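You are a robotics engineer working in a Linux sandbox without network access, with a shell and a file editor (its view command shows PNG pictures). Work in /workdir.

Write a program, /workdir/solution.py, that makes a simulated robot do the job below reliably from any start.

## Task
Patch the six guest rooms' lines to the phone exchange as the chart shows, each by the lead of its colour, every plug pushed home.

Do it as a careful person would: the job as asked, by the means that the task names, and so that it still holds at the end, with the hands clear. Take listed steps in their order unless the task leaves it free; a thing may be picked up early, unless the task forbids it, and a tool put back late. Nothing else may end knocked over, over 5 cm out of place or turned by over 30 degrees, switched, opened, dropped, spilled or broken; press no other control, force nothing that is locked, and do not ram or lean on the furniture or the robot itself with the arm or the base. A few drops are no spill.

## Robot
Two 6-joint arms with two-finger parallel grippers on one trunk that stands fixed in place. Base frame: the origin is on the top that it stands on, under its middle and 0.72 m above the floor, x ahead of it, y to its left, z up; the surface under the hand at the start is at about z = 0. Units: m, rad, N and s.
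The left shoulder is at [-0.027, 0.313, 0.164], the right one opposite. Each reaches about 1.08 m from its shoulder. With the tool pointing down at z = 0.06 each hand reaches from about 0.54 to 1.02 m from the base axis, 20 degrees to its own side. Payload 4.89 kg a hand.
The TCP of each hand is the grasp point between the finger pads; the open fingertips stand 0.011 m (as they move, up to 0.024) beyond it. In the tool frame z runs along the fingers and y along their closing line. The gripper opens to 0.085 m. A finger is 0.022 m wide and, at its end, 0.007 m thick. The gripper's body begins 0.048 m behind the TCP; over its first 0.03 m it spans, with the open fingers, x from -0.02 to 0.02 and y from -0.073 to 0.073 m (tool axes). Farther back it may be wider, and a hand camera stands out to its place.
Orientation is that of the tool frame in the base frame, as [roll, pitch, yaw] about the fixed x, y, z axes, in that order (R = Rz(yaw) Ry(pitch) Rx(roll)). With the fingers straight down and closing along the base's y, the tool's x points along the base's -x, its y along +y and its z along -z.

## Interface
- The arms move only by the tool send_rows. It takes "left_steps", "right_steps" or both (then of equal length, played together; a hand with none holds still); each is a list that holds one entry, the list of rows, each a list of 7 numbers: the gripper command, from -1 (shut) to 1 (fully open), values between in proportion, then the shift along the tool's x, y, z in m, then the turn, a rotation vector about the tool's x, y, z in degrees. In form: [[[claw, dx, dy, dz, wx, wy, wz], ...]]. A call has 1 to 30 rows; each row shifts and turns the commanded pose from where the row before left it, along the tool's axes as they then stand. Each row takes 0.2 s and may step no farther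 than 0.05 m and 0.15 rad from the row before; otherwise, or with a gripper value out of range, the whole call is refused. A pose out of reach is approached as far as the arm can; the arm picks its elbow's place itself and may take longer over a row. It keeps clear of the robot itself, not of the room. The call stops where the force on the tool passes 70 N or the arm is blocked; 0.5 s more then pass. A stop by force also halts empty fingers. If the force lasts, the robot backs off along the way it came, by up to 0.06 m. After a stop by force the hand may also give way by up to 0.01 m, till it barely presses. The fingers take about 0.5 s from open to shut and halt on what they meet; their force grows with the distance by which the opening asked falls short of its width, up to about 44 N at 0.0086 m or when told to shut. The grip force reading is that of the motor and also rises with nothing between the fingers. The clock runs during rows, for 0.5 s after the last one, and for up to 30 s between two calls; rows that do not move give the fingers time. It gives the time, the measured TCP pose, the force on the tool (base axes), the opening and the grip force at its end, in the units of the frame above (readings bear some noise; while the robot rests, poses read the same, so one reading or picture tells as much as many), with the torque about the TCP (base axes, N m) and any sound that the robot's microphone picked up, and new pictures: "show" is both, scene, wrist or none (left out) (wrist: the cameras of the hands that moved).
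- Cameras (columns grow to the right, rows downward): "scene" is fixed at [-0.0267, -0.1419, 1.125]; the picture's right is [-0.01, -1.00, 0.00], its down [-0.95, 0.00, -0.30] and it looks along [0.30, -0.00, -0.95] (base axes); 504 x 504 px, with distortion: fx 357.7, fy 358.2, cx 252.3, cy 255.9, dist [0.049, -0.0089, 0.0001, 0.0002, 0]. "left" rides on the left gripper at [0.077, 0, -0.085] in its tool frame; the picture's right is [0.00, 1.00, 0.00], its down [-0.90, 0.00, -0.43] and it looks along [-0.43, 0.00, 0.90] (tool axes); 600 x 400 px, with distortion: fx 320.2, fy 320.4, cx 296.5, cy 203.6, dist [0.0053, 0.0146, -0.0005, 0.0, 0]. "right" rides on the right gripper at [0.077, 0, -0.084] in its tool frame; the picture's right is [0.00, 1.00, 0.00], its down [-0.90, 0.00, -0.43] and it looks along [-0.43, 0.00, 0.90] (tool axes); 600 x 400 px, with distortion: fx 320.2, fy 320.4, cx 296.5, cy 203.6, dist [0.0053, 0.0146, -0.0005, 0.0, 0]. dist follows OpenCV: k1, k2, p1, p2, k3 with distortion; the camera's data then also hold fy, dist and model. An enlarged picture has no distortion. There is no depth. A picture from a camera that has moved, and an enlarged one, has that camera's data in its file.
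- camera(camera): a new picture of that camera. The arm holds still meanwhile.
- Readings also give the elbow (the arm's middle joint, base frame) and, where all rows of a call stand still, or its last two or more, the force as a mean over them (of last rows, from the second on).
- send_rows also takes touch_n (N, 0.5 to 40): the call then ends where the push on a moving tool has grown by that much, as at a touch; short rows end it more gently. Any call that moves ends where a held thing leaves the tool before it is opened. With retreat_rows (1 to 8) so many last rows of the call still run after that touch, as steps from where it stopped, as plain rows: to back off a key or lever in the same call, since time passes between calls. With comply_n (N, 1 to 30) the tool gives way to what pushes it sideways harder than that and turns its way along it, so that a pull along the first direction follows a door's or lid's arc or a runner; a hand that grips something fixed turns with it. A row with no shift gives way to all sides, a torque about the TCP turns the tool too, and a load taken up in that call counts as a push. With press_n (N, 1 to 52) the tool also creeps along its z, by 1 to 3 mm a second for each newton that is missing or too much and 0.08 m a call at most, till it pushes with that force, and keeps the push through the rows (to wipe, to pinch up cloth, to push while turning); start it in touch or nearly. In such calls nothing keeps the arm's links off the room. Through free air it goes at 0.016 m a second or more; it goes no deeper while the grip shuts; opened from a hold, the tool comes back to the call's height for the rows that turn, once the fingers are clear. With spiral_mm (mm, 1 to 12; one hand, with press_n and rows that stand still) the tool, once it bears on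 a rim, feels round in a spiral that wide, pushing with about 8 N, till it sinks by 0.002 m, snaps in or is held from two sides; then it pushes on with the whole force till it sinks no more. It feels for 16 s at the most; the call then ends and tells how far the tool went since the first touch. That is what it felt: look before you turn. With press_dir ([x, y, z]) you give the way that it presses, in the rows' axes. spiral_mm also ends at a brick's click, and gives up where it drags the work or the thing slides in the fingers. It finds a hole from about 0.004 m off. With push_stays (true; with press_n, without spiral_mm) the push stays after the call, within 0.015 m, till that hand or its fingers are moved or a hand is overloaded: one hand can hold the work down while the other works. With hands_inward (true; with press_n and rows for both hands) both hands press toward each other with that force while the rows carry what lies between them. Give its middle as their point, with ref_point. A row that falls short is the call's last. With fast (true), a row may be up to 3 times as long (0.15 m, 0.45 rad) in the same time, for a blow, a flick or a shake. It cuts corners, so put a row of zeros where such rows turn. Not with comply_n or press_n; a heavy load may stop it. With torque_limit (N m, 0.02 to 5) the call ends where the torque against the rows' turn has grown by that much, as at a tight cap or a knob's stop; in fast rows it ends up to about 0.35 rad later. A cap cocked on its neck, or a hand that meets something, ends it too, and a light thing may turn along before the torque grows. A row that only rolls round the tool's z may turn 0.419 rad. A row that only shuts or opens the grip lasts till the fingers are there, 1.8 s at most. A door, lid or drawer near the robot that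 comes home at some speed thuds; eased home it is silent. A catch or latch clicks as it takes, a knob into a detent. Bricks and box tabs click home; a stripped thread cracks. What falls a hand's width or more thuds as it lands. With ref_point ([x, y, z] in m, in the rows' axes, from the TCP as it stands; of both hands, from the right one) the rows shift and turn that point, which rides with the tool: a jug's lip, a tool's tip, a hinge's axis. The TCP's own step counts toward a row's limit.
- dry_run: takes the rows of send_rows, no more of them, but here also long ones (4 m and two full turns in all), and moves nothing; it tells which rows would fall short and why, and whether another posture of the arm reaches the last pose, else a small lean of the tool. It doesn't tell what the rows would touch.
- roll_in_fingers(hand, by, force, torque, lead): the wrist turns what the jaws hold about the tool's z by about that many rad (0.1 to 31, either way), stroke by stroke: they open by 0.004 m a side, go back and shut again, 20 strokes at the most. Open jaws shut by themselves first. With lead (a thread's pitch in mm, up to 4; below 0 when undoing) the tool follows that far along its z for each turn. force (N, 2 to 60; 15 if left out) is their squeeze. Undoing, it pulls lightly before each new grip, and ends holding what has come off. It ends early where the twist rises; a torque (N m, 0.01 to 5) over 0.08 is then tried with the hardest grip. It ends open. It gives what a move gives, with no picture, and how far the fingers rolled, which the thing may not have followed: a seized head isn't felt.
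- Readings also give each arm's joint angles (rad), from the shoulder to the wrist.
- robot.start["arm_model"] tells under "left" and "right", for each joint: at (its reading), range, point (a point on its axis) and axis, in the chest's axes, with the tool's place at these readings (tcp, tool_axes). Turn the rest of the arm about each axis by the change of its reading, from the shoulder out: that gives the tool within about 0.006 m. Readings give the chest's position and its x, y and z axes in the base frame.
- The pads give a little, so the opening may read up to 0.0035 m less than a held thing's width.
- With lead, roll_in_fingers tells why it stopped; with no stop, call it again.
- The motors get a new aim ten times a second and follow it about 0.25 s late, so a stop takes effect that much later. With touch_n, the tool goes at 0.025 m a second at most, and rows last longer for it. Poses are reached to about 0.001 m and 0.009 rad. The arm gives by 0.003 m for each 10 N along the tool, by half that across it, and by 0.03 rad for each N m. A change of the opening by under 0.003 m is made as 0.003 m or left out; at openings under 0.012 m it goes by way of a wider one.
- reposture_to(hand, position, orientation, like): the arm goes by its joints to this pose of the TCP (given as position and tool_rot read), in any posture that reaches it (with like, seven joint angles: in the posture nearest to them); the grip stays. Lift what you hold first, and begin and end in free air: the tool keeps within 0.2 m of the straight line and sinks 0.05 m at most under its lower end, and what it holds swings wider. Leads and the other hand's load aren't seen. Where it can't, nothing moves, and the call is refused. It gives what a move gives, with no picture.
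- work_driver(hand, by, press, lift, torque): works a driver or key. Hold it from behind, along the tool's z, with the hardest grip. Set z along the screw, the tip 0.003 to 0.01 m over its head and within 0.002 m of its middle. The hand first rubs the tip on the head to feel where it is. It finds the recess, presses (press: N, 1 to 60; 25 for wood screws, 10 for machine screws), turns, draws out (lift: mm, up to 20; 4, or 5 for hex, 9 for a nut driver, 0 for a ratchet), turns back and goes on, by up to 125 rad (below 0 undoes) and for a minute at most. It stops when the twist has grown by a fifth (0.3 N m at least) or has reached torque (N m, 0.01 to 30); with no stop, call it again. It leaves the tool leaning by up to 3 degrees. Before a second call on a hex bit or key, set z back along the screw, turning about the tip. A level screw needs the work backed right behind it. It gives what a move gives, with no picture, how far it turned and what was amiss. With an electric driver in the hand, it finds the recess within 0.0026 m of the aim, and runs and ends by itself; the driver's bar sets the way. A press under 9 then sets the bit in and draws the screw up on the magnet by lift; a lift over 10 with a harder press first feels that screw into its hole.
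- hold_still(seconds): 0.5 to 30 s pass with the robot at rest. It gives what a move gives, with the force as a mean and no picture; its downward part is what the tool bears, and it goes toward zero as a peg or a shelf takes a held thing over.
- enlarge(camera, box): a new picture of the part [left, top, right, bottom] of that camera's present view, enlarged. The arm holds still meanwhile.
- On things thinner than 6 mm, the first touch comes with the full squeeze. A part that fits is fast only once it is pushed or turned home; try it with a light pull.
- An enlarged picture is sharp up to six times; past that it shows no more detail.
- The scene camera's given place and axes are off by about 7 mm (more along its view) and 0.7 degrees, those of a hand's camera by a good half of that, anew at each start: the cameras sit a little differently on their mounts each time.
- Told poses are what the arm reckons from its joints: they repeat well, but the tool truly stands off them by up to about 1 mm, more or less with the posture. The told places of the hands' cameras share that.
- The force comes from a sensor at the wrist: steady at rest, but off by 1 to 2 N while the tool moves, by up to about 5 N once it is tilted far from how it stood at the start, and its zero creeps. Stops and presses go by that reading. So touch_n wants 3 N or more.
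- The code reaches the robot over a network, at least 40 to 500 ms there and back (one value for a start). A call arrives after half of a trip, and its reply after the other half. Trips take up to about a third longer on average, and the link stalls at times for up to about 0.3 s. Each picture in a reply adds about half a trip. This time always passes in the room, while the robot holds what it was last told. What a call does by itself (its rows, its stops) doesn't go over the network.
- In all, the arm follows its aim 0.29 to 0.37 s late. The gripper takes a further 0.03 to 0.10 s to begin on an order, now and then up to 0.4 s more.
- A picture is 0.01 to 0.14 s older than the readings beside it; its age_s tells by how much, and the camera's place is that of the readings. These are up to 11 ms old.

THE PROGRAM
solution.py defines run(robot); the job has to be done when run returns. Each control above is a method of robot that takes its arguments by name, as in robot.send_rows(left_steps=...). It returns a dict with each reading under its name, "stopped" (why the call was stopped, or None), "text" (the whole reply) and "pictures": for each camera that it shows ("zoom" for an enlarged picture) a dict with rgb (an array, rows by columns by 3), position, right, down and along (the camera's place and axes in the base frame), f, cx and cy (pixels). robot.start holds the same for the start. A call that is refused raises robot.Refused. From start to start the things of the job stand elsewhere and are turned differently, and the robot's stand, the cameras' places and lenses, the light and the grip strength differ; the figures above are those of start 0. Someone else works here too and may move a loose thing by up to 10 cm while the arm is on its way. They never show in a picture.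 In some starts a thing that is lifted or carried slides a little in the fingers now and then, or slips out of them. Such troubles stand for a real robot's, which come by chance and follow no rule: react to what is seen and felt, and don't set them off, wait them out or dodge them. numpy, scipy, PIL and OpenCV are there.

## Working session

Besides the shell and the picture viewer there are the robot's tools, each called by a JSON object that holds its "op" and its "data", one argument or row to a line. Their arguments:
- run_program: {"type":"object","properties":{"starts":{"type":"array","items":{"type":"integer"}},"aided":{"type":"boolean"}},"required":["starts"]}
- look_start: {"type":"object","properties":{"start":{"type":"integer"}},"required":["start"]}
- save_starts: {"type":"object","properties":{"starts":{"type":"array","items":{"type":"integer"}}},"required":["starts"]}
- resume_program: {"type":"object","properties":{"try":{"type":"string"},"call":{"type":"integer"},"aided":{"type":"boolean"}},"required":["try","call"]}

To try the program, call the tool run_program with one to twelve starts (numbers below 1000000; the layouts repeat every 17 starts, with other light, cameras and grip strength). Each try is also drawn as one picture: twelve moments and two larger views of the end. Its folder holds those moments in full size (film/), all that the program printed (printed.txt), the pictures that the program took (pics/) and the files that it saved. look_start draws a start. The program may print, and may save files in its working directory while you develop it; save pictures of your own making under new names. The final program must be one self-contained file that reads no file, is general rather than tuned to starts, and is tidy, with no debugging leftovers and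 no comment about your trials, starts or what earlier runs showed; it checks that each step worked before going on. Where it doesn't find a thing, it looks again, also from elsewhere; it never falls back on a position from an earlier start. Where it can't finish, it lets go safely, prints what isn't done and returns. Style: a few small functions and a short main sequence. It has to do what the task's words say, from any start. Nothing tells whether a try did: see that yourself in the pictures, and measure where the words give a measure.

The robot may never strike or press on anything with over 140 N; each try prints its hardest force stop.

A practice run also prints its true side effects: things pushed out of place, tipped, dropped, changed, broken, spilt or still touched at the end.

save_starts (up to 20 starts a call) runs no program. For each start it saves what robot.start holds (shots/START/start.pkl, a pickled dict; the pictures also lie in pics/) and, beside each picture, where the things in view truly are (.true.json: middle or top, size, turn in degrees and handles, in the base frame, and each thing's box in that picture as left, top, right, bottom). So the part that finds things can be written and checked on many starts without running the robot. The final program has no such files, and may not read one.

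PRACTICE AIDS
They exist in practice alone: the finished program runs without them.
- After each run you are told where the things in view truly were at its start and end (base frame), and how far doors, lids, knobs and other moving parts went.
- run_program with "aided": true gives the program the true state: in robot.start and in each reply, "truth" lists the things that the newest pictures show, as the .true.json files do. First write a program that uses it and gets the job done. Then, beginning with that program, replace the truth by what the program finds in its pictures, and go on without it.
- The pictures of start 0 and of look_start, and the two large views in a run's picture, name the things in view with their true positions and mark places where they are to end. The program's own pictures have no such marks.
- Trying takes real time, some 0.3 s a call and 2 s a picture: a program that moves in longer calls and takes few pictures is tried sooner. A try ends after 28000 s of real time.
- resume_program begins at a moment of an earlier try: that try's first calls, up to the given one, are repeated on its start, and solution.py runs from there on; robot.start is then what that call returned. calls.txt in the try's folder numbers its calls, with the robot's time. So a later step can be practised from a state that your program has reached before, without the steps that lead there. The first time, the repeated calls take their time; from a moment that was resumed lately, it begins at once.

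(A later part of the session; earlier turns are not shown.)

```bash
cd /workdir && ls && wc -l src/*.py && cat src/a_base.py src/b_arm.py
```

```text
cal.pkl
chart.pkl
dev0.py
devlib.py
ed.py
held.pkl
lg.py
lg.sh
mk.sh
mont.py
o0.txt
o1.txt
pics
runs
sh.py
shots
solution.py
src
src_v1
src_v2
start0
t1.py
t10.py
t11.py
t12.py
t13.py
t14.py
t15.py
t2.py
t3.py
t4.py
t5.py
t6.py
t7.py
t8.py
t9.py
v
   98 src/a_base.py
  162 src/b_arm.py
   88 src/c_boxes.py
   43 src/collect.py
   73 src/d_chart.py
   40 src/dev_log.py
  176 src/e_leads.py
   39 src/e_leadz_held.py
  279 src/f_desk.py
  435 src/g_work.py
   23 src/reach.py
 1456 total
"""Patch the guest rooms' lines to the phone exchange as the chart shows."""
import functools
import itertools
from dataclasses import dataclass

import cv2
import numpy as np
from scipy import ndimage
from scipy.optimize import least_squares, linear_sum_assignment
from scipy.spatial import ConvexHull
from scipy.spatial.distance import cdist
from scipy.spatial.transform import Rotation

MM = 0.001


class Trouble(Exception):
    """A step did not work."""


# ---------------------------------------------------------------- poses and pictures

def pose(position=(0, 0, 0), yaw=0.0, pitch=0.0, roll=0.0):
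    """A 4 x 4 transform; the angles are in degrees."""
    result = np.eye(4)
    result[:3, :3] = Rotation.from_euler("xyz", [roll, pitch, yaw], degrees=True).as_matrix()
    result[:3, 3] = position
    return result


def shift(x=0.0, y=0.0, z=0.0):
    result = np.eye(4)
    result[:3, 3] = x, y, z
    return result


def inv(frame):
    return np.linalg.inv(frame)


def apply(frame, points):
    return np.asarray(points, float) @ frame[:3, :3].T + frame[:3, 3]


def apart(frame, other):
    return np.linalg.norm(frame[:3, 3] - other[:3, 3])


def yaw_of(frame):
    return np.degrees(np.arctan2(-frame[0, 1], frame[1, 1]))


def wrap(angle):
    return (angle + 180.0) % 360.0 - 180.0


def grid(*axes):
    return np.stack(np.meshgrid(*axes, indexing="ij"), -1)


def sample(image, pixels):
    """Values of an image at a two-dimensional array of pixel positions."""
    return cv2.remap(image, pixels.astype(np.float32), None, cv2.INTER_LINEAR,
                     borderMode=cv2.BORDER_REPLICATE)


class View:
    """A picture with its camera; `mount` corrects the camera's told pose."""

    def __init__(self, picture, mount):
        self.rgb = np.asarray(picture["rgb"], np.float32)
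        self.size = np.array(self.rgb.shape[1::-1])
        self.focal = np.array([picture["f"], picture.get("fy", picture["f"])])
        self.centre = np.array([picture["cx"], picture["cy"]])
        if picture.get("dist") is not None:
            matrix = np.vstack([np.column_stack([np.diag(self.focal), self.centre]), [0, 0, 1]])
            self.rgb = cv2.undistort(self.rgb, matrix, np.asarray(picture["dist"], float))
        axes = np.column_stack([picture["right"], picture["down"], picture["along"]])
        self.told = pose(picture["position"])
        self.told[:3, :3] = Rotation.from_matrix(axes).as_matrix()
        self.frame = self.told @ mount

    def project(self, points):
        local = (np.asarray(points) - self.frame[:3, 3]) @ self.frame[:3, :3]
        return self.centre + self.focal * local[..., :2] / np.maximum(local[..., 2:], 1e-3)

    def shows(self, points, margin=0):
        pixels = self.project(points)
        return np.all((pixels >= margin) & (pixels <= self.size - 1 - margin), -1)

    def rays(self, pixels):
        flat = (np.asarray(pixels, float) - self.centre) / self.focal
        return np.concatenate([flat, np.ones_like(flat[..., :1])], -1) @ self.frame[:3, :3].T

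    def at_height(self, pixels, z):
        """Where the rays through these pixels meet the level plane at height z."""
        rays = self.rays(pixels)
        return self.frame[:3, 3] + rays * (z - self.frame[2, 3]) / np.minimum(rays[..., 2:], -1e-3)


# ---------------------------------------------------------------- the arms

# A hand's frame lies where the fingers hold a plug: x ahead (away from the camera), z up the
# fingers. A "place" is that frame as (x, y, z, yaw, pitch, roll), with the yaw not wrapped.
TOOL_IN_HAND = pose((0, 0, 21 * MM), pitch=180)
FULL_GAP, MOST_ROWS = 85 * MM, 30
WRIST, WRIST_LINK, WRIST_OFFSET = (0, 0, 0.263), 0.1, 0.127
SHOULDER_LEVEL, SHOULDER_OFFSET, UPPER_ARM, FOREARM, LINK_RADIUS = 0.164, 0.138, 0.425, 0.392, 0.06


def frame_of(place):
    return pose(place[:3], *place[3:])


def place_of(frame, near_yaw=0.0):
    roll, pitch, yaw = Rotation.from_matrix(frame[:3, :3]).as_euler("xyz", degrees=True)
    return np.array([*frame[:3, 3], near_yaw + wrap(yaw - near_yaw), pitch, roll])


def at_level(place, z):
    return np.array([*place[:2], z, *place[3:]])


def twist(vector):
    """The transform of a shift and a rotation vector."""
    result = shift(*vector[:3])
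    result[:3, :3] = cv2.Rodrigues(np.array(vector[3:6], float))[0]
    return result


class Arm:
    """One arm with its gripper and camera."""

    def __init__(self, robot, side):
        self.robot, self.side = robot, side
        self.sign = 1 if side == "left" else -1
        self.reply = robot.start
        self.base = np.array(robot.start["arm_model"][side]["point"][0][:2])
        self.gap = FULL_GAP
        self.heard, self.way_back = "", []
        self.mount, self.boxes, self.table_tint = np.eye(4), None, None
        self.aim = place_of(self.frame)
        self.first_view = View(robot.camera(camera=side)["pictures"][side], self.mount)
        self.camera_in_hand = inv(self.frame) @ self.first_view.told

    def read(self, name):
        return np.array(self.reply[f"{self.side}_{name}"])

    @property
    def frame(self):
        tool = pose(self.read("position"), *np.degrees(self.read("tool_rot")[::-1]))
        return tool @ inv(TOOL_IN_HAND)

    def radius(self, frame):
        """How far the wrist stands from the arm's base with the hand at this frame."""
        return np.linalg.norm(apply(frame, WRIST)[:2] - self.base)

    def heading(self, frame):
        x, y = apply(frame, WRIST)[:2] - self.base
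        return np.degrees(np.arctan2(y, x) + self.sign * np.arcsin(min(1, WRIST_OFFSET / np.hypot(x, y))))

    def place_for(self, frame):
        """The frame as a place, with the yaw that keeps the wrist within its range."""
        return place_of(frame, self.heading(frame))

    def joints(self, frame):
        """The arm's corners from shoulder to wrist with the hand at this frame; None if out of reach."""
        plane = pose((*self.base, SHOULDER_LEVEL), self.heading(frame))
        link = np.cross(plane[:3, 1], frame[:3, 2])
        out, side, up = apply(inv(plane), apply(frame, WRIST) - WRIST_LINK * link / np.linalg.norm(link))
        span = np.hypot(out, up)
        if not 0.11 < span < UPPER_ARM + FOREARM - 0.01:
            return None
        lift = np.arctan2(up, out) + np.arccos((UPPER_ARM ** 2 + span ** 2 - FOREARM ** 2) / (2 * UPPER_ARM * span))
        x, y, z = UPPER_ARM * np.cos(lift), -self.sign * SHOULDER_OFFSET, UPPER_ARM * np.sin(lift)
        return apply(plane, [(0, 0, 0), (0, y, 0), (x, y, z), (x, 0, z), (out, 0, up), (out, side, up)])

    def path(self, places, step, turn):
        """The way from the present aim through these places, cut into steps."""
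        path = []
        for start, end in zip([self.aim, *places], places):
            change = np.subtract(end, start)
            count = max(1, np.linalg.norm(change[:3]) / step, np.linalg.norm(change[3:]) / turn)
            path += list(np.linspace(start, end, int(np.ceil(count)) + 1)[1:])
        return path

    def rows(self, path):
        rows, tool = [], frame_of(self.aim) @ TOOL_IN_HAND
        for place in path:
            move = inv(tool) @ frame_of(place) @ TOOL_IN_HAND
            way = move[:3, 3].round(4)
            angles = Rotation.from_matrix(move[:3, :3]).as_rotvec(degrees=True).round(2)
            rows.append([2 * float(self.gap) / FULL_GAP - 1, *way.tolist(), *angles.tolist()])
            tool = tool @ twist([*way, *np.radians(angles)])
        return rows

    def can_reach(self, *places):
        paths = [self.path(places, 0.02 * coarse, 8 * coarse) for coarse in (1, 1.5, 2.2, 3.5, 8)]
        rows = self.rows(next((path for path in paths if len(path) <= MOST_ROWS), paths[-1]))
        try:
            reply = self.robot.dry_run(**{f"{self.side}_steps": [rows]})
        except self.robot.Refused:
            return False
        return "would fall short" not in reply["text"]

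    def move(self, *places, step=0.04, turn=6.5, **options):
        """Go through the places; tells whether the last was reached without a stop."""
        path = [self.aim, *self.path(places, step, turn)]
        rows = self.rows(path[1:])
        for first in range(0, len(rows), MOST_ROWS):
            self.reply = self.robot.send_rows(**{f"{self.side}_steps": [rows[first:first + MOST_ROWS]]}, **options)
            self.heard += " ".join(line for line in self.reply["text"].splitlines() if "heard" in line)
            if self.reply["stopped"] or "out of reach" in self.reply["text"]:
                misses = [apart(frame_of(place), self.frame) + abs(wrap(place[3] - yaw_of(self.frame))) * MM for place in path]
                self.way_back = path[np.argmin(misses)::-1]
                self.aim = place_of(self.frame, self.way_back[0][3])
                return False
        self.aim = np.array(places[-1], float)
        return True

    def go(self, *places, **options):
        """A move through free air, after which the reading corrects the aim."""
        arrived = self.move(*places, **options)
        error = place_of(self.frame, self.aim[3]) - self.aim
        self.aim = self.aim + error * np.where(np.abs(error) > [1.5 * MM] * 3 + [0.8] * 3, 1.0, 0.35)
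        return arrived

    def go_back(self, **options):
        """After a stop, ease off and return the way the hand came."""
        way = self.way_back
        self.go(*way[:2], step=5 * MM)
        self.go(*way[2:], way[-1], **options)

    def go_or_return(self, *places, **options):
        arrived = self.go(*places, **options)
        if not arrived:
            self.go_back(**options)
        return arrived

    def set_gap(self, gap):
        self.gap = gap
        self.move(self.aim)

    def viewpoint(self, point, distance, yaw=0.0, pitch=0.0, slant=18.0):
        """The place from which the camera sees a point at `slant` degrees to the fingers."""
        sight = distance * np.array([np.sin(np.radians(slant)), 0, -np.cos(np.radians(slant))])
        offset = self.camera_in_hand[:3, 3] + sight
        return place_of(pose(point, yaw, pitch) @ shift(*-offset), yaw)

    def look(self, points=None):
        """A picture from the hand's camera, enlarged to the given points."""
        if points is None:
            return View(self.robot.camera(camera=self.side)["pictures"][self.side], self.mount)
        whole = self.first_view
        whole.frame = self.frame @ self.camera_in_hand @ self.mount
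        pixels = whole.project(np.reshape(points, (-1, 3)))
        size = whole.size * np.clip(np.max(np.ptp(pixels, axis=0) / whole.size), 0.18, 0.95)
        corner = np.clip((pixels.min(0) + pixels.max(0) - size) / 2, 0, whole.size - size)
        box = [int(round(edge)) for edge in (*corner, *(corner + size))]
        return View(self.robot.enlarge(camera=self.side, box=box)["pictures"]["zoom"], self.mount)
```

```bash
cd /workdir && cat src/f_desk.py
```

```text
# ---------------------------------------------------------------- moving about the desk

CARRY_LEVEL, TRAVEL_LEVEL, LANES, BASE_RADIUS = 0.085, 0.11, (-0.09, -0.06, -0.035), 0.215
DESK_BEHIND, DESK_HALF_WIDTH = 0.44, 0.74
NARROW_GAP, WIDE_GAP, LOOKING_GAP = 20 * MM, 26 * MM, 60 * MM

# Postures from which to look at the desk: the hand's yaw and pitch, and the view's angle to the fingers.
FROM_ABOVE = (0, 0, 15), (0, 20, 15), (0, 40, 15), (-90, 0, 15), (90, 0, 15)
STRAIGHT_DOWN = (0, 15, 15), (0, 28, 28), (-90, 20, 20), (90, 20, 20)

# The ways to hold a plug so that it can go into a jack, as the hand's frame in the plug's.
JACK_GRIPS = [pose((-back * MM, 0, 0), pitch=lean) @ pose(yaw=yaw)
              for yaw in (0, 180) for back, lean in ((0.5, 0), (3.5, 7), (7.5, 15))]


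@dataclass(frozen=True)
class Jack:
    box: int
    number: int

    def frame(self, arm, depth=HOME):
        """The frame of a plug whose nose is so deep in this jack."""
        return arm.boxes[self.box] @ shift(*JACKS[self.number]) @ shift(depth - NOSE_TIP)

    def approach(self, arm, grip, depth=-3.5 * MM):
        """The places by which a hand comes down in front of this jack."""
        front = arm.place_for(self.frame(arm, depth) @ grip)
        return at_level(front, CARRY_LEVEL), front

    def __str__(self):
        return f"room 11{self.number + 1}" if self.box == GUESTS else f"exchange {'ABCDEF'[self.number]}"


ALL_JACKS = [Jack(box, number) for box in (GUESTS, EXCHANGE) for number in range(len(JACKS))]


@functools.lru_cache
def hand_outline(gap):
    """Points on the fingers, gripper, wrist and camera, in the hand's frame."""
    inner = gap / 2 / MM
    heights, depths, widths = np.transpose([
        (-2.5, 11, inner + 7), (1.5, 11, inner + 12.5), (5.5, 11, inner + 14.5), (35, 11, inner + 16),
        (44, 19, inner + 31), (55, 20, inner + 33), (88, 25, 68), (105, 38, 68), (120, 40, 45), (190, 42, 42),
        (210, 55, 55), (330, 60, 60)])
    points = [block([-105, -80, -55], [-25, 0, 25], [85, 110, 135])]
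    for z in [-2.5, 1.5, *np.arange(5.5, 110, 5), *np.arange(120, 331, 30)]:
        ys = np.linspace(inner if z < 70 else 0, np.interp(z, heights, widths), 3)
        points.append(block(np.linspace(-1, 1, 4) * np.interp(z, heights, depths), [*ys, *-ys], [z]))
    return np.vstack(points) * MM


def clearance(points, solids):
    return min((solid.distance(points).min() for solid in solids), default=1.0)


def round_base(arm, corners):
    """Places along the corners, pushed out where the wrist would come too near its own base."""
    places = [corners[0]]
    for start, end in zip(corners, corners[1:]):
        places += list(np.linspace(start, end, int(np.linalg.norm((end - start)[:2]) / 0.07) + 2)[1:])
    for place in places[1:-1]:
        away = apply(frame_of(place), WRIST)[:2] - arm.base
        place[:2] += away * max(0, BASE_RADIUS / np.linalg.norm(away) - 1)
    return places


class Desk:
    """The two arms, of which one works at a time, and what is known of the things on the desk."""

    def __init__(self, robot):
        self.arms = [Arm(robot, side) for side in ("left", "right")]
        self.working = set(self.arms)
        self.middle, self.solids = shift(0.3), []
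        self.hands = {jack: [] for jack in ALL_JACKS}
        self.wanted, self.seated = {}, {}
        self.overview, self.last_seen, self.tried, self.last_tip = None, {}, [], 0

    def local(self, points):
        """Points as seen from the middle between the two boxes."""
        return apply(inv(self.middle), points)

    def nearest_first(self, point):
        return sorted(self.arms, key=lambda arm: -arm.sign * self.local(point)[1])

    def seats(self, colour):
        """Where the plugs of a colour sit in their jacks."""
        return [jack.frame(self.arms[0])[:3, 3] for jack in self.seated if self.wanted[jack] == colour]

    def seat(self, jack):
        """Note that a plug sits in this jack, and keep the fingers off it and its stiff end of cord."""
        self.seated[jack] = Solid(apply(jack.frame(self.arms[0]), [*BODY, *ring(-38 * MM, 4 * MM)]))

    def room(self, arm, frame, gap):
        """How far hand and arm stay from the boxes, the chart and the walls; -1 if out of reach."""
        joints = arm.joints(frame)
        if joints is None:
            return -1.0

        def leeway(points):
            x, y, _ = self.local(points).T
            return min(clearance(points, self.solids), DESK_BEHIND - x.max(), DESK_HALF_WIDTH - np.abs(y).max())

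        links = np.linspace(joints[2:-1], joints[3:], 6).reshape(-1, 3)
        return min(leeway(apply(frame, hand_outline(gap))), min(leeway(links), *links[:, 2]) - LINK_RADIUS)

    def in_lane(self, place, lane, level):
        """The place drawn back to a lane in front of the boxes."""
        x, y, _ = self.local(place[:3])
        return np.array([*apply(self.middle, (min(x, lane), y, 0))[:2], level, *place[3:]])

    def route(self, arm, goal, then=()):
        """Places that lead the hand clear of everything to the goal, or None. Leads go by a lane."""
        carrying = arm.gap == 0
        level = CARRY_LEVEL if carrying else TRAVEL_LEVEL
        first, last = (at_level(place, max(place[2], level)) for place in (arm.aim, goal))
        low = min(first[2], last[2])
        lanes = [[self.in_lane(place, lane, low) for place in (first, last)] for lane in LANES]
        level_way = [at_level(first, low), at_level(last, low)]
        turn_first = [np.array([*first[:3], *last[3:]]), at_level(last, max(first[2], last[2]))]
        for way in [*lanes, level_way] if carrying else [[], level_way, turn_first, lanes[1]]:
            places = [*round_base(arm, [first, *way, last]), goal]
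            room = [self.room(arm, frame_of(place), arm.gap) for place in places]
            if min(room) >= min(0.012, room[0], max(room[-1], 0)) - 2 * MM and arm.can_reach(*places, *then):
                return places
        return None

    def travel(self, arm, goal, then=()):
        places = self.route(arm, goal, then)
        return places is not None and arm.go_or_return(*places)

    def park(self, arm):
        rest = np.array([0.27, arm.sign * 0.15, 0.6, 0, 0, 0])
        if not (self.travel(arm, rest) or self.travel(arm, rest + [0.1, -arm.sign * 0.1, -0.2, 0, 0, 0]) and self.travel(arm, rest)):
            raise Trouble(f"the {arm.side} arm did not get out of the way")
        self.working.discard(arm)

    def use(self, arm):
        """Make room for an arm by parking the other one."""
        for other in self.working - {arm}:
            self.park(other)
        self.working.add(arm)

    def survey(self, point, size=0.15, distance=0.38, postures=FROM_ABOVE):
        """A look from above at the desk within `size` of a point, or None if no camera gets there."""
        for arm, (yaw, pitch, slant) in itertools.product(self.nearest_first(point), postures):
            place = arm.viewpoint((*point[:2], 0), distance, yaw, pitch, slant)
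            if self.room(arm, frame_of(place), LOOKING_GAP) < 0.02:
                continue
            self.use(arm)
            arm.gap = LOOKING_GAP
            if self.travel(arm, place):
                arm.robot.tag = 'survey'  # DEV
                view = arm.look(apply(pose((*point[:2], 0), yaw), [(-size, 0, 0), (size, 0, 0)]))
                if arm.table_tint is None:
                    around = grid(*[np.linspace(-0.08, 0.08, 40)] * 2, [0])[:, :, 0] + point
                    arm.table_tint = np.median(tints(sample(view.rgb, view.project(around))), (0, 1))
                return self.see(arm, view)
        return None

    def see(self, arm, view):
        """The view with its leads and loose plugs made out."""
        solids = [*self.solids, link_solid((0, 0, 0), (0, 0, 0.5), 0.03)]
        for each in self.arms:
            joints = each.joints(each.frame)
            corners = [(*each.base, 0.03), *([] if joints is None else joints[:3])]
            solids += [link_solid(start, end, LINK_RADIUS + 0.015) for start, end in zip(corners, corners[1:])]
        sight = Sight(view, arm.table_tint, solids)
        arm.robot.note(solids=[(q.planes, q.points[::3].astype(np.float16), q.coloured) for q in solids], tint=arm.table_tint)  # DEV
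        sight.plugs = [plug for plug in sight.plugs if all(
            np.linalg.norm(view.project(seat) - view.project(plug.frame[:3, 3])) > 0.012 * sight.scale
            for seat in self.seats(plug.colour))]
        self.last_seen.update({plug.colour: plug.frame[:3, 3] for plug in sight.plugs if plug.is_clear})
        return sight

    def tries_near(self, frame, distance):
        """How often a hand has been to about this place for the present jack; in the same posture counts more."""
        return sum(1 + 0.5 * np.allclose(frame, earlier, atol=0.08)
                   for earlier in self.tried if apart(frame, earlier) < distance)


# ---------------------------------------------------------------- getting to know the desk

def raise_arms(desk):
    for arm in sorted(desk.arms, key=lambda arm: arm.sign * arm.aim[1]):
        arm.go(at_level(arm.aim, max(arm.aim[2], 0.33)), (0.36, arm.sign * 0.36, 0.5, 0, 0, 0))


def locate_boxes(desk, arm):
    """Find the boxes from above, looking again until they are in the middle of the picture."""
    for y in (0, 0.15, -0.12):
        middle = shift(0.3, y)
        for _ in range(3):
            arm.go(arm.viewpoint(apply(middle, (0.04, 0, BOX_HEIGHT)), 0.40, slant=15))
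            guess, (score, middle) = middle, find_boxes(arm.look())
            print('boxes', round(score, 2), middle[:2, 3], yaw_of(middle))  # DEV
            if score > 0.45 and apart(guess, middle) < 0.03:
                desk.middle = middle
                boxes = [middle @ shift(y=side * BOX_SPACING / 2) for side in (1, -1)]
                desk.solids = [box_solid(box) for box in boxes]
                return boxes
    raise Trouble("the jack boxes were not found")


def calibrate(desk, arm, boxes):
    """Look at the jacks from several sides to learn the camera's mount and the boxes' frames."""
    sightings, arm.boxes = [], boxes
    for which in (GUESTS, EXCHANGE)[::arm.sign]:
        for yaw, pitch, distance in ((0, -20, 0.24), (-35, -15, 0.2), (0, 0, 0.2), (35, -15, 0.2)):
            row = apply(arm.boxes[which], block([0], [-0.125, 0.125], [0.01, 0.06]))
            if any(desk.travel(arm, arm.viewpoint(row.mean(0), distance, yaw, lean, 28)) for lean in (pitch, 0)):
                view = arm.look(row)
                sightings.append((view, which, find_jacks(view, arm.boxes[which], which, 0.02)))
                arm.mount, arm.boxes, _ = adjust(sightings, boxes)
    sightings = [(view, which, find_jacks(view, arm.boxes[which], which, 3 * MM)) for view, which, _ in sightings]
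    arm.mount, arm.boxes, misfit = adjust(sightings, boxes)
    print('calibrated', arm.side, [len(s[2]) for s in sightings], round(misfit, 2), (arm.boxes[0] + arm.boxes[1])[:3, 3] / 2)  # DEV
    if sum(len(jacks) for _, _, jacks in sightings) < 12 or misfit > 1.5:
        raise Trouble(f"the {arm.side} camera did not make out the jacks")
    desk.solids[:2] = map(box_solid, arm.boxes)


def learn_reach(desk, arm):
    """Note for each jack the grips in which this arm can bring a plug to it."""
    arm.gap = NARROW_GAP
    desk.travel(arm, arm.place_for(desk.middle @ shift(0, -arm.sign * 0.1, 0.2)))
    for jack, grip in itertools.product(ALL_JACKS, JACK_GRIPS):
        above, front = jack.approach(arm, grip, -5 * MM)
        if desk.route(arm, above, [front]) is not None:
            desk.hands[jack].append((arm, grip))
    print('reach', arm.side, [''.join(str(i) for i, g in enumerate(JACK_GRIPS) if any(a is arm and h is g for a, h in desk.hands[j])) for j in ALL_JACKS])  # DEV


def study_chart(desk, arm):
    """Read which colour each jack is to get, looking again until the chart is clear."""
    for y in (0, 0.1, -0.1):
        chart = desk.middle @ shift(0.18, y)
        for _ in range(3):
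            centre = apply(chart @ SHEET, (0.15, 0, 0))
            any(desk.travel(arm, arm.viewpoint(centre, 0.40, 0, pitch, 19)) for pitch in (-30, -20, -10))
            view = arm.look()
            score, chart = find_chart(view, desk.middle)
            rows = read_chart(view, chart)
            print('chart', round(score, 2), chart[:2, 3], yaw_of(chart), rows)  # DEV
            if rows and score > 0.62:
                desk.solids.append(chart_solid(chart))
                desk.wanted = {Jack(box, number): COLOURS.index(colour)
                               for colour, numbers in rows.items() for box, number in enumerate(numbers)}
                return
    raise Trouble("the chart could not be read")


def get_to_know(desk):
    left, right = desk.arms
    raise_arms(desk)
    calibrate(desk, left, locate_boxes(desk, left))
    study_chart(desk, left)
    desk.use(left)
    learn_reach(desk, left)
    desk.use(right)
    calibrate(desk, right, left.boxes)
    learn_reach(desk, right)


def order_leads(desk):
    """Look over both sides of the desk; the leads' colours, side by side and uppermost first.

    That side begins whose loose ends will be drawn farthest in front of the boxes.
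    """
    breaks = np.zeros(len(COLOURS))
    for x, y in ((0.14, -0.37), (-0.08, -0.37), (0.14, 0.37), (-0.08, 0.37)):
        sight = desk.survey(apply(desk.middle, (x, y, 0)))
        breaks += [sight.breaks(colour) if sight else 0 for colour in range(len(COLOURS))]
    ys = [desk.local(desk.last_seen.get(colour, (0, -1, 0)))[1] for colour in range(len(COLOURS))]
    inward = {jack: desk.local(jack.frame(desk.arms[0])[:3, 3])[1] * np.sign(ys[colour]) for jack, colour in desk.wanted.items()}
    first_side = ys[desk.wanted[min((jack for jack in inward if inward[jack] > 0), key=inward.get)]]
    print('breaks', dict(zip(COLOURS, breaks.tolist())))  # DEV
    return sorted(range(len(COLOURS)), key=lambda colour: (ys[colour] * first_side < 0, breaks[colour], abs(ys[colour])))
```

```bash
cd /workdir && cat src/g_work.py
```

```text
# ---------------------------------------------------------------- choosing how to take a lead

HOVER = shift(z=0.08)
ANY_GRIPS = [pose(pitch=lean) @ pose(yaw=yaw) for yaw in (0, 180) for lean in (0, 12, -12, 25, -25, 38, -38)]
SEARCH_SPOTS = [(x, y, 0) for x in (-0.28, -0.08, 0.12, 0.3) for y in (-0.6, -0.37, -0.12, 0.12, 0.37, 0.6)]


@dataclass
class Grasp:
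    """A hand's frame around a plug or its cord; `grip` is that frame as seen from the plug."""
    cost: float
    arm: Arm
    plug: Plug
    frame: np.ndarray
    grip: np.ndarray
    gap: float
    fits_jack: bool = False
    by_cord: bool = False


def awkwardness(desk, arm, plug, frame, gap, shyness):
    """What speaks against putting the open hand there; infinite if it does not fit.

    `shyness` weighs other leads that lie between the fingers.
    """
    points = apply(frame, hand_outline(gap))
    low = points[points[:, 2] < 0.066] * [1, 1, 0]
    in_carton = np.all([plug.sight.label_at(low + [0, 0, z]) == CARTON for z in (0.012, 0.05)], axis=0)
    plugs = [*desk.seated.values(), *(other.solid for other in plug.sight.plugs if other.is_clear)]
    to_plugs = clearance(points[points[:, 2] < 0.045], plugs)
    if arm.radius(frame) < 0.225 or in_carton.any() or to_plugs < 0 or desk.room(arm, frame, gap) < 2.5 * MM:
        return np.inf
    between = plug.sight.label_at(apply(frame, block(np.arange(-13, 14, 2), np.arange(-19, 20, 2), [0]) * MM))
    clutter = np.mean((between <= WHITE) & (between != plug.colour))
    return (np.degrees(np.arccos(min(1, frame[2, 2]))) / 30 + max(0, 5 - to_plugs / MM) / 12 + shyness * clutter
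            + 0.3 * (arm not in desk.working) + desk.tries_near(frame, 0.012))


def plug_grasps(desk, plug, jack):
    """The ways to take a plug by its body; those in which it can go straight to the jack cost least."""
    hands = [(*hand, True) for hand in desk.hands[jack]] + list(itertools.product(desk.arms, ANY_GRIPS, [False]))
    for (arm, grip, fits_jack), gap, roll in itertools.product(hands, (WIDE_GAP, NARROW_GAP), (0, 10, -10, 20, -20)):
        tilted = plug.frame @ pose(roll=roll)
        raised = shift(z=max(0, 1 * MM - apply(tilted @ grip, hand_outline(gap))[:, 2].min())) @ grip
        if raised[2, 3] < 5 * MM and (roll == 0 or gap == NARROW_GAP):
            frame = tilted @ raised
            turn = abs(arm.place_for(frame)[3] - arm.place_for(jack.frame(arm) @ grip)[3])
            cost = (awkwardness(desk, arm, plug, frame, gap, 3) + 2 * (not fits_jack) + abs(roll) / 10
                    + 0.8 * (grip[1, 1] < 0) + 2 * (turn > 200) + 4 * max(0, 0.8 - plug.score))
            yield Grasp(cost, arm, plug, frame, raised, gap, fits_jack)


def cord_grasps(desk, plug):
    """The ways to take a lead by its cord, the nearer to the plug the better."""
    bits = list(plug.sight.find_cord(plug.colour)) + [plug.frame @ shift(-26 * MM, 0, -PLUG_LEVEL)] * plug.is_clear
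    for bit in sorted(bits, key=lambda bit: apart(bit, plug.frame))[:24]:
        if (inv(bit) @ plug.frame)[0, 3] < 0:
            bit = bit @ pose(yaw=180)
        if any(np.linalg.norm(seat - bit[:3, 3]) < 0.07 for seat in desk.seats(plug.colour)):
            continue
        for arm, grip in itertools.product(desk.arms, ANY_GRIPS):
            gap, length = 18 * MM, apart(bit, plug.frame)
            frame = bit @ shift(z=0.8 * MM - apply(grip, hand_outline(gap))[:, 2].min()) @ grip
            cost = 3.5 + awkwardness(desk, arm, plug, frame, gap, 20) + 0.8 * (grip[1, 1] < 0) + 15 * length
            yield Grasp(cost, arm, plug, frame, shift(-min(length, 0.06)) @ grip, gap, by_cord=True)


def grasps(desk, plugs, jack):
    """All the ways to take these plugs; of a lead's two, the one nearer to the boxes goes first."""
    for plug in plugs:
        for grasp in itertools.chain(plug_grasps(desk, plug, jack) if plug.is_clear else [], cord_grasps(desk, plug)):
            grasp.cost += INNER * 12 * abs(desk.local(plug.frame[:3, 3])[1])
            if np.isfinite(grasp.cost):
                yield grasp


def choose(desk, options):
    """The cheapest grasp that its arm reaches, with the route to the place above it."""
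    refused = []
    for grasp in sorted(options, key=lambda grasp: grasp.cost):
        arm, place = grasp.arm, grasp.arm.place_for(grasp.frame)
        if sum(other.by_cord == grasp.by_cord for other in refused) > 30 or any(
                other.arm is arm and np.allclose(grasp.frame, other.frame, atol=0.01) for other in refused):
            continue
        desk.use(arm)
        arm.gap = grasp.gap
        places = desk.route(arm, place_of(grasp.frame @ HOVER, place[3]), then=[place])
        if places is not None:
            return grasp, places
        refused.append(grasp)
    raise Trouble("no hand fits around the lead")


def search(desk, colour):
    """Looks for a lead: where it was last seen, at whatever may be its plug, then ever farther off."""
    last = desk.last_seen.get(colour, desk.middle[:3, 3])
    spots = [last, *sorted(apply(desk.middle, SEARCH_SPOTS), key=lambda spot: np.linalg.norm(spot - last))]
    visited = []
    while spots:
        spot = spots.pop(0)
        sight = all(np.linalg.norm(spot - other) > 0.06 for other in visited) and desk.survey(spot)
        if sight:
            visited.append(spot)
            spots[:0] = [plug.frame[:3, 3] for plug in sight.plugs if plug.colour == colour and plug.score > 0.45]
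            yield sight


def loose_plugs(desk, colour):
    """A lead's loose plugs or, if none shows clearly, the best guess at its loose end."""
    guesses = []
    for looks, sight in enumerate(search(desk, colour)):
        plugs = [plug for plug in sight.plugs if plug.colour == colour]
        if any(plug.is_clear for plug in plugs):
            return [plug for plug in plugs if plug.is_clear]
        start = [*desk.seats(colour), desk.middle[:3, 3]][0]
        guesses += plugs + [Plug(colour, bit, min(0.3, np.linalg.norm(bit[:3, 3] - start) / 3), sight)
                            for bit in sight.find_cord(colour)]
        if looks >= 4 and len(guesses) > 10:
            return [max(guesses, key=lambda guess: guess.score)]
    raise Trouble("the lead was not found")


def hover_over(desk, plugs, jack):
    """Bring a hand above the handiest plug, looking again until the grasp is settled."""
    grasp, places = choose(desk, grasps(desk, plugs, jack))
    for _ in range(3):
        arm, aimed = grasp.arm, grasp.plug
        if grasp.by_cord or not arm.go_or_return(*places):
            break
        arm.robot.tag = 'hover'  # DEV
        sight = desk.see(arm, arm.look(apply(aimed.frame, block([-0.06, 0.045], [-0.085, 0.085], [0]))))
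        near = [plug for plug in sight.plugs if plug.colour == aimed.colour and apart(plug.frame, aimed.frame) < 0.015]
        if not near:
            desk.tried.append(grasp.frame)
            raise Trouble("the plug is no longer there")
        before, (grasp, places) = grasp, choose(desk, grasps(desk, near, jack))
        if grasp.arm is arm and np.allclose(grasp.frame, before.frame, atol=0.25):
            break
    print('  grasp', grasp.arm.side, 'cord' if grasp.by_cord else 'direct' if grasp.fits_jack else 'relay', 'score %.2f' % grasp.plug.score, (desk.local(grasp.frame[:3, 3]) * 1e3).round(), place_of(grasp.frame)[3:].round(), grasp.gap, arm.robot.error(grasp.plug))  # DEV
    desk.tried.append(grasp.frame)
    if not grasp.arm.go_or_return(*places[-1:] if apart(grasp.arm.frame, frame_of(places[-1])) < 0.02 else places):
        raise Trouble("the hand did not get above the lead")
    return grasp


# ---------------------------------------------------------------- taking, carrying and laying down

ON_ITS_SIDE, FLAT, ASKEW = 14.45 * MM, 15.7 * MM, 17.6 * MM
GENTLE = 8
INNER = 1  # DEV


def holds(grasp):
    least, most = (1 * MM, 9 * MM) if grasp.by_cord else (12.5 * MM, ASKEW)
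    return least < grasp.arm.read("finger_gap") < most


def lower(arm, place):
    """Go down to a place, slowly at the end; tells whether nothing was in the way."""
    start = place + (arm.aim - place) * min(1, 0.018 / np.linalg.norm((arm.aim - place)[:3]))
    return arm.go(*np.linspace(start, place, 9), step=5 * MM, touch_n=GENTLE) or apart(arm.frame, frame_of(place)) < 2.5 * MM


def rise(arm):
    """Draw the hand back along its fingers to the height at which it carries."""
    hand = frame_of(arm.aim)
    way = np.clip((CARRY_LEVEL - hand[2, 3]) / hand[2, 2], 0.01, 0.09)
    return arm.go(place_of(hand @ shift(z=way), arm.aim[3]), step=5 * MM, touch_n=GENTLE)


def let_go(arm):
    arm.set_gap(np.clip(arm.read("finger_gap") + 6 * MM, 16 * MM, FULL_GAP))
    any(rise(arm) for _ in range(2))


def lift(arm):
    """Lift a lead; one that lies under a patched cord is first drawn out from beneath it."""
    low = arm.aim + [0, 0, 3 * MM, 0, 0, 0]
    if rise(arm):
        return True
    arm.go(low, step=3 * MM)
    outs = [low + [x, y, 0, 0, 0, 0] for x, y in ((-0.05, 0), (-0.03, 0.04), (-0.03, -0.04))]
    out = next((out for out in outs if arm.can_reach(out)), None)
    return out is not None and arm.go_or_return(out, step=3 * MM, touch_n=GENTLE) and rise(arm)


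def take(grasp):
    """Go down, shut the fingers and lift."""
    arm = grasp.arm
    if not lower(arm, place_of(grasp.frame, arm.aim[3])):
        rise(arm)
        raise Trouble("something is in the way of the fingers")
    arm.set_gap(0)
    print('  took', arm.read("finger_gap"), arm.read("gripper_force"))  # DEV
    if not (holds(grasp) and lift(arm) and holds(grasp)):
        raise Trouble("the lead did not come up in the fingers")


def carry(desk, grasp, goal, then):
    """Carry the lead to the goal, stopping if it catches; False if there is no way there."""
    arm = grasp.arm
    places = desk.route(arm, goal, then)
    if places is None or arm.go(*places, step=0.02, touch_n=GENTLE) and holds(grasp):
        return places is not None
    if holds(grasp):
        arm.go_back(touch_n=GENTLE)
    desk.last_seen[grasp.plug.colour] = arm.frame[:3, 3]
    raise Trouble("the lead caught or slipped on the way")


def free_spots(desk, plug, jack):
    """Frames at which the plug could lie in the open, each with what speaks against it."""
    seats = desk.seats(plug.colour)
    twins = [other.frame[:3, 3] for other in desk.overview.plugs
             if other.colour == plug.colour and other.is_clear and apart(other.frame, plug.frame) > 0.012]
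    other_end = [*seats, *twins, plug.frame[:3, 3]][0]
    spans = [desk.local(desk.seats(colour))[:, 1] for colour in range(len(COLOURS)) if desk.seats(colour)]
    for x, y in itertools.product(np.arange(-0.16, 0.13, 0.02), np.arange(-0.42, 0.43, 0.03)):
        point = apply(desk.middle, (x, y, PLUG_LEVEL))
        spot = pose(point, np.clip(250 * (point - other_end)[1], -40, 40))
        around = apply(spot, block(np.arange(-40, 36, 5), np.arange(-30, 31, 3), [0]) * MM)
        if clearance(around, desk.solids) < 0.02 or min(np.linalg.norm(point[:2] - arm.base) for arm in desk.arms) < 0.14:
            continue
        labels = desk.overview.label_at(around)
        radii = np.array([arm.radius(spot @ grip) for arm, grip in desk.hands[jack]])
        unhandy = np.clip(np.maximum(0.275 - radii, radii - 0.88) * 60, 0, 4).min()
        patched = sum(x < 0 and span.min() - 0.02 < y < span.max() + 0.02 for span in spans)
        stretch = max(0, np.linalg.norm(point - other_end) - 0.19) * (25 if seats else 3)
        yield spot, (unhandy + 0.6 * patched + stretch + 10 * np.mean((labels < BARE) & (labels != plug.colour))
                     + 0.5 * np.mean(labels == HIDDEN) + desk.tries_near(spot, 0.04) + 2 * apart(spot, plug.frame)
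                     + 10 * max(0, 0.1 - np.linalg.norm(point - other_end)) + 15 * max(0, 0.05 - clearance(around, desk.solids)))


def ways_to_lay(desk, grasp, jack):
    """Free spots, the best first, each with the roll at which to let go and the hand's place."""
    arm, rolls = grasp.arm, [(0, 0), (20, 0.7), (-20, 0.7)]
    if not grasp.by_cord and arm.read("finger_gap") < ON_ITS_SIDE:
        rolls = [(roll, 3 * (roll == desk.last_tip)) for roll in (58, -58)]
    options = [(cost + extra, roll, spot) for spot, cost in free_spots(desk, grasp.plug, jack) for roll, extra in rolls]
    offered = []
    for cost, roll, spot in sorted(options, key=lambda option: option[0]):
        frame = spot @ pose(roll=roll) @ grasp.grip
        frame = shift(z=max(abs(roll) / 16 * MM, 2 * MM - apply(frame, hand_outline(WIDE_GAP))[:, 2].min(), MM)) @ frame
        place = arm.place_for(frame)
        if (arm.radius(frame) > 0.24 and abs(place[3] - arm.aim[3]) < 200
                and not any(roll == other_roll and apart(spot, other) < 0.04 for other, other_roll in offered)
                and desk.room(arm, frame, WIDE_GAP) > 5 * MM):
            offered.append((spot, roll))
            arm.cost = cost  # DEV
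            yield spot, roll, place


def lay_down(desk, grasp, jack):
    """Lay the plug where it can be taken anew; one that is held on its side is tipped over."""
    for spot, roll, place in itertools.islice(ways_to_lay(desk, grasp, jack), 20):
        if carry(desk, grasp, at_level(place, CARRY_LEVEL), [place]):
            print('  lay %.1f' % grasp.arm.cost, roll, (desk.local(spot[:3, 3]) * 1e3).round(), round(yaw_of(spot)))  # DEV
            lower(grasp.arm, place)
            let_go(grasp.arm)
            desk.last_seen[grasp.plug.colour], desk.last_tip = spot[:3, 3], roll
            return
    raise Trouble("no free spot is in reach")


def set_down(desk):
    """Lower whatever a hand still holds until it rests, and let go."""
    for arm in desk.arms:
        if arm.gap == 0:
            if arm.read("finger_gap") > 1 * MM and arm.aim[2] > 0.02:
                lower(arm, at_level(arm.aim, 0.012))
            let_go(arm)


# ---------------------------------------------------------------- plugging in

def aimed_grip(desk, grasp, jack):
    """Look how the plug really sits in the fingers; the grip by which to aim it, or None."""
    arm = grasp.arm
    expected = arm.frame @ inv(grasp.grip)
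    arm.robot.tag = 'held'  # DEV
    score, x, z, pitch = fit_held_plug(arm.look(apply(expected, [(-0.034, 0, 0), (0.04, 0, 0)])), expected)
    arm.robot.note(grip=grasp.grip, colour=grasp.plug.colour)  # DEV
    print(f'  held {score:.2f} x {x / MM:.1f} z {z / MM:.1f} pitch {pitch:.1f} gap', arm.read("finger_gap"), arm.robot.error(Plug(grasp.plug.colour, expected, 0, None)))  # DEV
    nose = shift(NOSE_TIP - 3 * MM)
    for slant in np.clip([0, pitch / 2, pitch], -6, 6) if score > -0.45 else []:
        grip = nose @ pose(pitch=slant) @ inv(nose) @ inv(pose((x, 0, z), pitch=pitch)) @ grasp.grip
        if grip[2, 2] > 0.955 and desk.room(arm, jack.frame(arm) @ grip, FLAT) > 0.5 * MM and arm.can_reach(*jack.approach(arm, grip)):
            return grip
    return None


def push(arm, jack, grip, depth):
    """Aim the nose so deep into the jack; how deep it got and how hard it is pushed."""
    arm.move(place_of(jack.frame(arm, depth) @ grip, arm.aim[3]), step=2 * MM)
    reached = (inv(jack.frame(arm, 0)) @ arm.frame @ inv(grip))[0, 3]
    print(f'    push {depth / MM:.1f} -> {reached / MM:.1f}', arm.read("ft_force"), arm.heard)  # DEV
    return reached, -arm.read("ft_force") @ jack.frame(arm)[:3, 0]


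def push_home(arm, jack, grip):
    """Push harder and harder until the plug snaps in, then ease off."""
    arm.heard = ""
    for depth in (20 * MM, 24 * MM, 28 * MM):
        reached, _ = push(arm, jack, grip, depth)
        if "snap" in arm.heard or reached < 4 * MM:
            break
    push(arm, jack, grip, reached)
    return "snap" in arm.heard


def insert(arm, jack, grip):
    """Feel for the jack's mouth, and push the plug home where its nose goes in freely."""
    for y, z in np.array([(0, 0), (0, -1.7), (0, 1.7), (1.5, 0), (-1.5, 0), (0, -3.4), (0, 3.4)]) * MM:
        aimed = shift(0, y, z) @ grip
        _, idle = push(arm, jack, aimed, -3 * MM)
        _, force = push(arm, jack, aimed, 6 * MM)
        if force - idle < 12 and push_home(arm, jack, aimed):
            print(f'  in at {y / MM:.1f} {z / MM:.1f}')  # DEV
            return True
        push(arm, jack, aimed, -3 * MM)
    print('  NOT IN')  # DEV
    return False


def plug_in(desk, grasp, jack):
    """Take the held plug to its jack and push it home; tells whether this grasp allowed that."""
    arm = grasp.arm
    above, front = jack.approach(arm, grasp.grip)
    if not (grasp.fits_jack and ON_ITS_SIDE < arm.read("finger_gap") < FLAT and carry(desk, grasp, above, [front])):
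        return False
    grip = aimed_grip(desk, grasp, jack)
    if grip is None:
        return False
    above, front = jack.approach(arm, grip)
    if arm.go(above) and lower(arm, front) and insert(arm, jack, grip):
        let_go(arm)
        return True
    rise(arm)
    return False


def connect(desk, jack):
    """Put a loose plug of the right colour into the jack, laying it down and taking it anew as needed."""
    colour, desk.tried, desk.last_tip = desk.wanted[jack], [], 0
    for _ in range(7 if desk.hands[jack] else 0):
        if desk.arms[0].robot.n > 1100: break  # DEV
        try:
            print(f'{COLOURS[colour]} -> {jack}  call {desk.arms[0].robot.n} t {desk.arms[0].robot.state["time"]}')  # DEV
            plugs = loose_plugs(desk, colour)
            desk.overview = plugs[0].sight
            grasp = hover_over(desk, plugs, jack)
            take(grasp)
            if plug_in(desk, grasp, jack):
                seat = jack.frame(grasp.arm)[:3, 3]
                trail = grasp.plug.frame[:3, 3] - seat
                desk.last_seen[colour] = seat + trail * min(1, 0.22 / np.linalg.norm(trail)) - [0.03, 0, 0]
                desk.seat(jack)
                return True
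            lay_down(desk, grasp, jack)
        except Trouble as trouble:
            print(f"Trying the {COLOURS[colour]} lead for {jack} again: {trouble}.")
            set_down(desk)
    return False


def patch(desk, colour):
    """Connect a lead's two ends, first at the box on whose side it lies."""
    side = desk.local(desk.last_seen.get(colour, desk.middle[:3, 3]))[1]
    jacks = [jack for jack in ALL_JACKS if desk.wanted[jack] == colour and jack not in desk.seated]
    all(connect(desk, jack) for jack in (jacks if side > 0 else jacks[::-1]))


def press_again(desk, jack, depth):
    """Take hold of a plug that sits only so deep in its jack, and push it home."""
    for arm, grip in desk.hands[jack]:
        desk.use(arm)
        arm.gap = NARROW_GAP
        above, around = jack.approach(arm, grip, depth)
        if desk.travel(arm, above, [around]):
            if lower(arm, around):
                arm.set_gap(0)
                push_home(arm, jack, grip)
                arm.set_gap(NARROW_GAP)
            rise(arm)
            return


def inspect(desk):
    """Look at the jacks from straight above; how deep the plug sits in each that has its colour."""
    depths = {}
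    for box in (GUESTS, EXCHANGE):
        sight = desk.survey(apply(desk.arms[0].boxes[box], (-2 * MM, 0, 0)), 0.095, 0.3, STRAIGHT_DOWN)
        arm = next(iter(desk.working))
        for jack in [jack for jack in ALL_JACKS if jack.box == box]:
            seat = jack.frame(arm)
            if sight and sight.view.shows(apply(seat, [*BODY, *BOOT])).all():
                plug = sight.fit_plug(desk.wanted[jack], seat[:3, 3], [yaw_of(seat)])
                x, y, _ = (inv(seat) @ plug.frame)[:3, 3]
                print('inspect', jack, COLOURS[plug.colour], round(plug.score, 2), round(x / MM, 1), round(y / MM, 1))  # DEV
                if plug.score > (0.4 if jack in desk.seated else 0.65) and abs(y) < 3 * MM:
                    depths[jack] = HOME + x
            elif jack in desk.seated:
                depths[jack] = HOME
    return depths


def check_jacks(desk):
    """Push in any plug that stands out, and note which jacks are served."""
    for jack, depth in (depths := inspect(desk)).items():
        if depth < HOME - 2 * MM or jack not in desk.seated:
            print('PRESS AGAIN', jack, depth)  # DEV
            press_again(desk, jack, min(depth, HOME))
    desk.seated.clear()
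    for jack in depths:
        desk.seat(jack)


def run(robot):
    robot = Tap(robot)  # DEV
    desk = Desk(robot)
    robot.desk = desk  # DEV
    get_to_know(desk)
    order = order_leads(desk)
    for _ in range(2):
        for colour in order:
            patch(desk, colour)
        check_jacks(desk)
        if len(desk.seated) == len(ALL_JACKS) or robot.n > 1100:
            break
    desk.survey(apply(desk.middle, (-0.06, 0, 0)), 0.17)  # DEV
    for arm in list(desk.working):
        desk.park(arm)
    print('LEFT', [str(j) for j in ALL_JACKS if j not in desk.seated], robot.n, robot.state['time'])  # DEV
```

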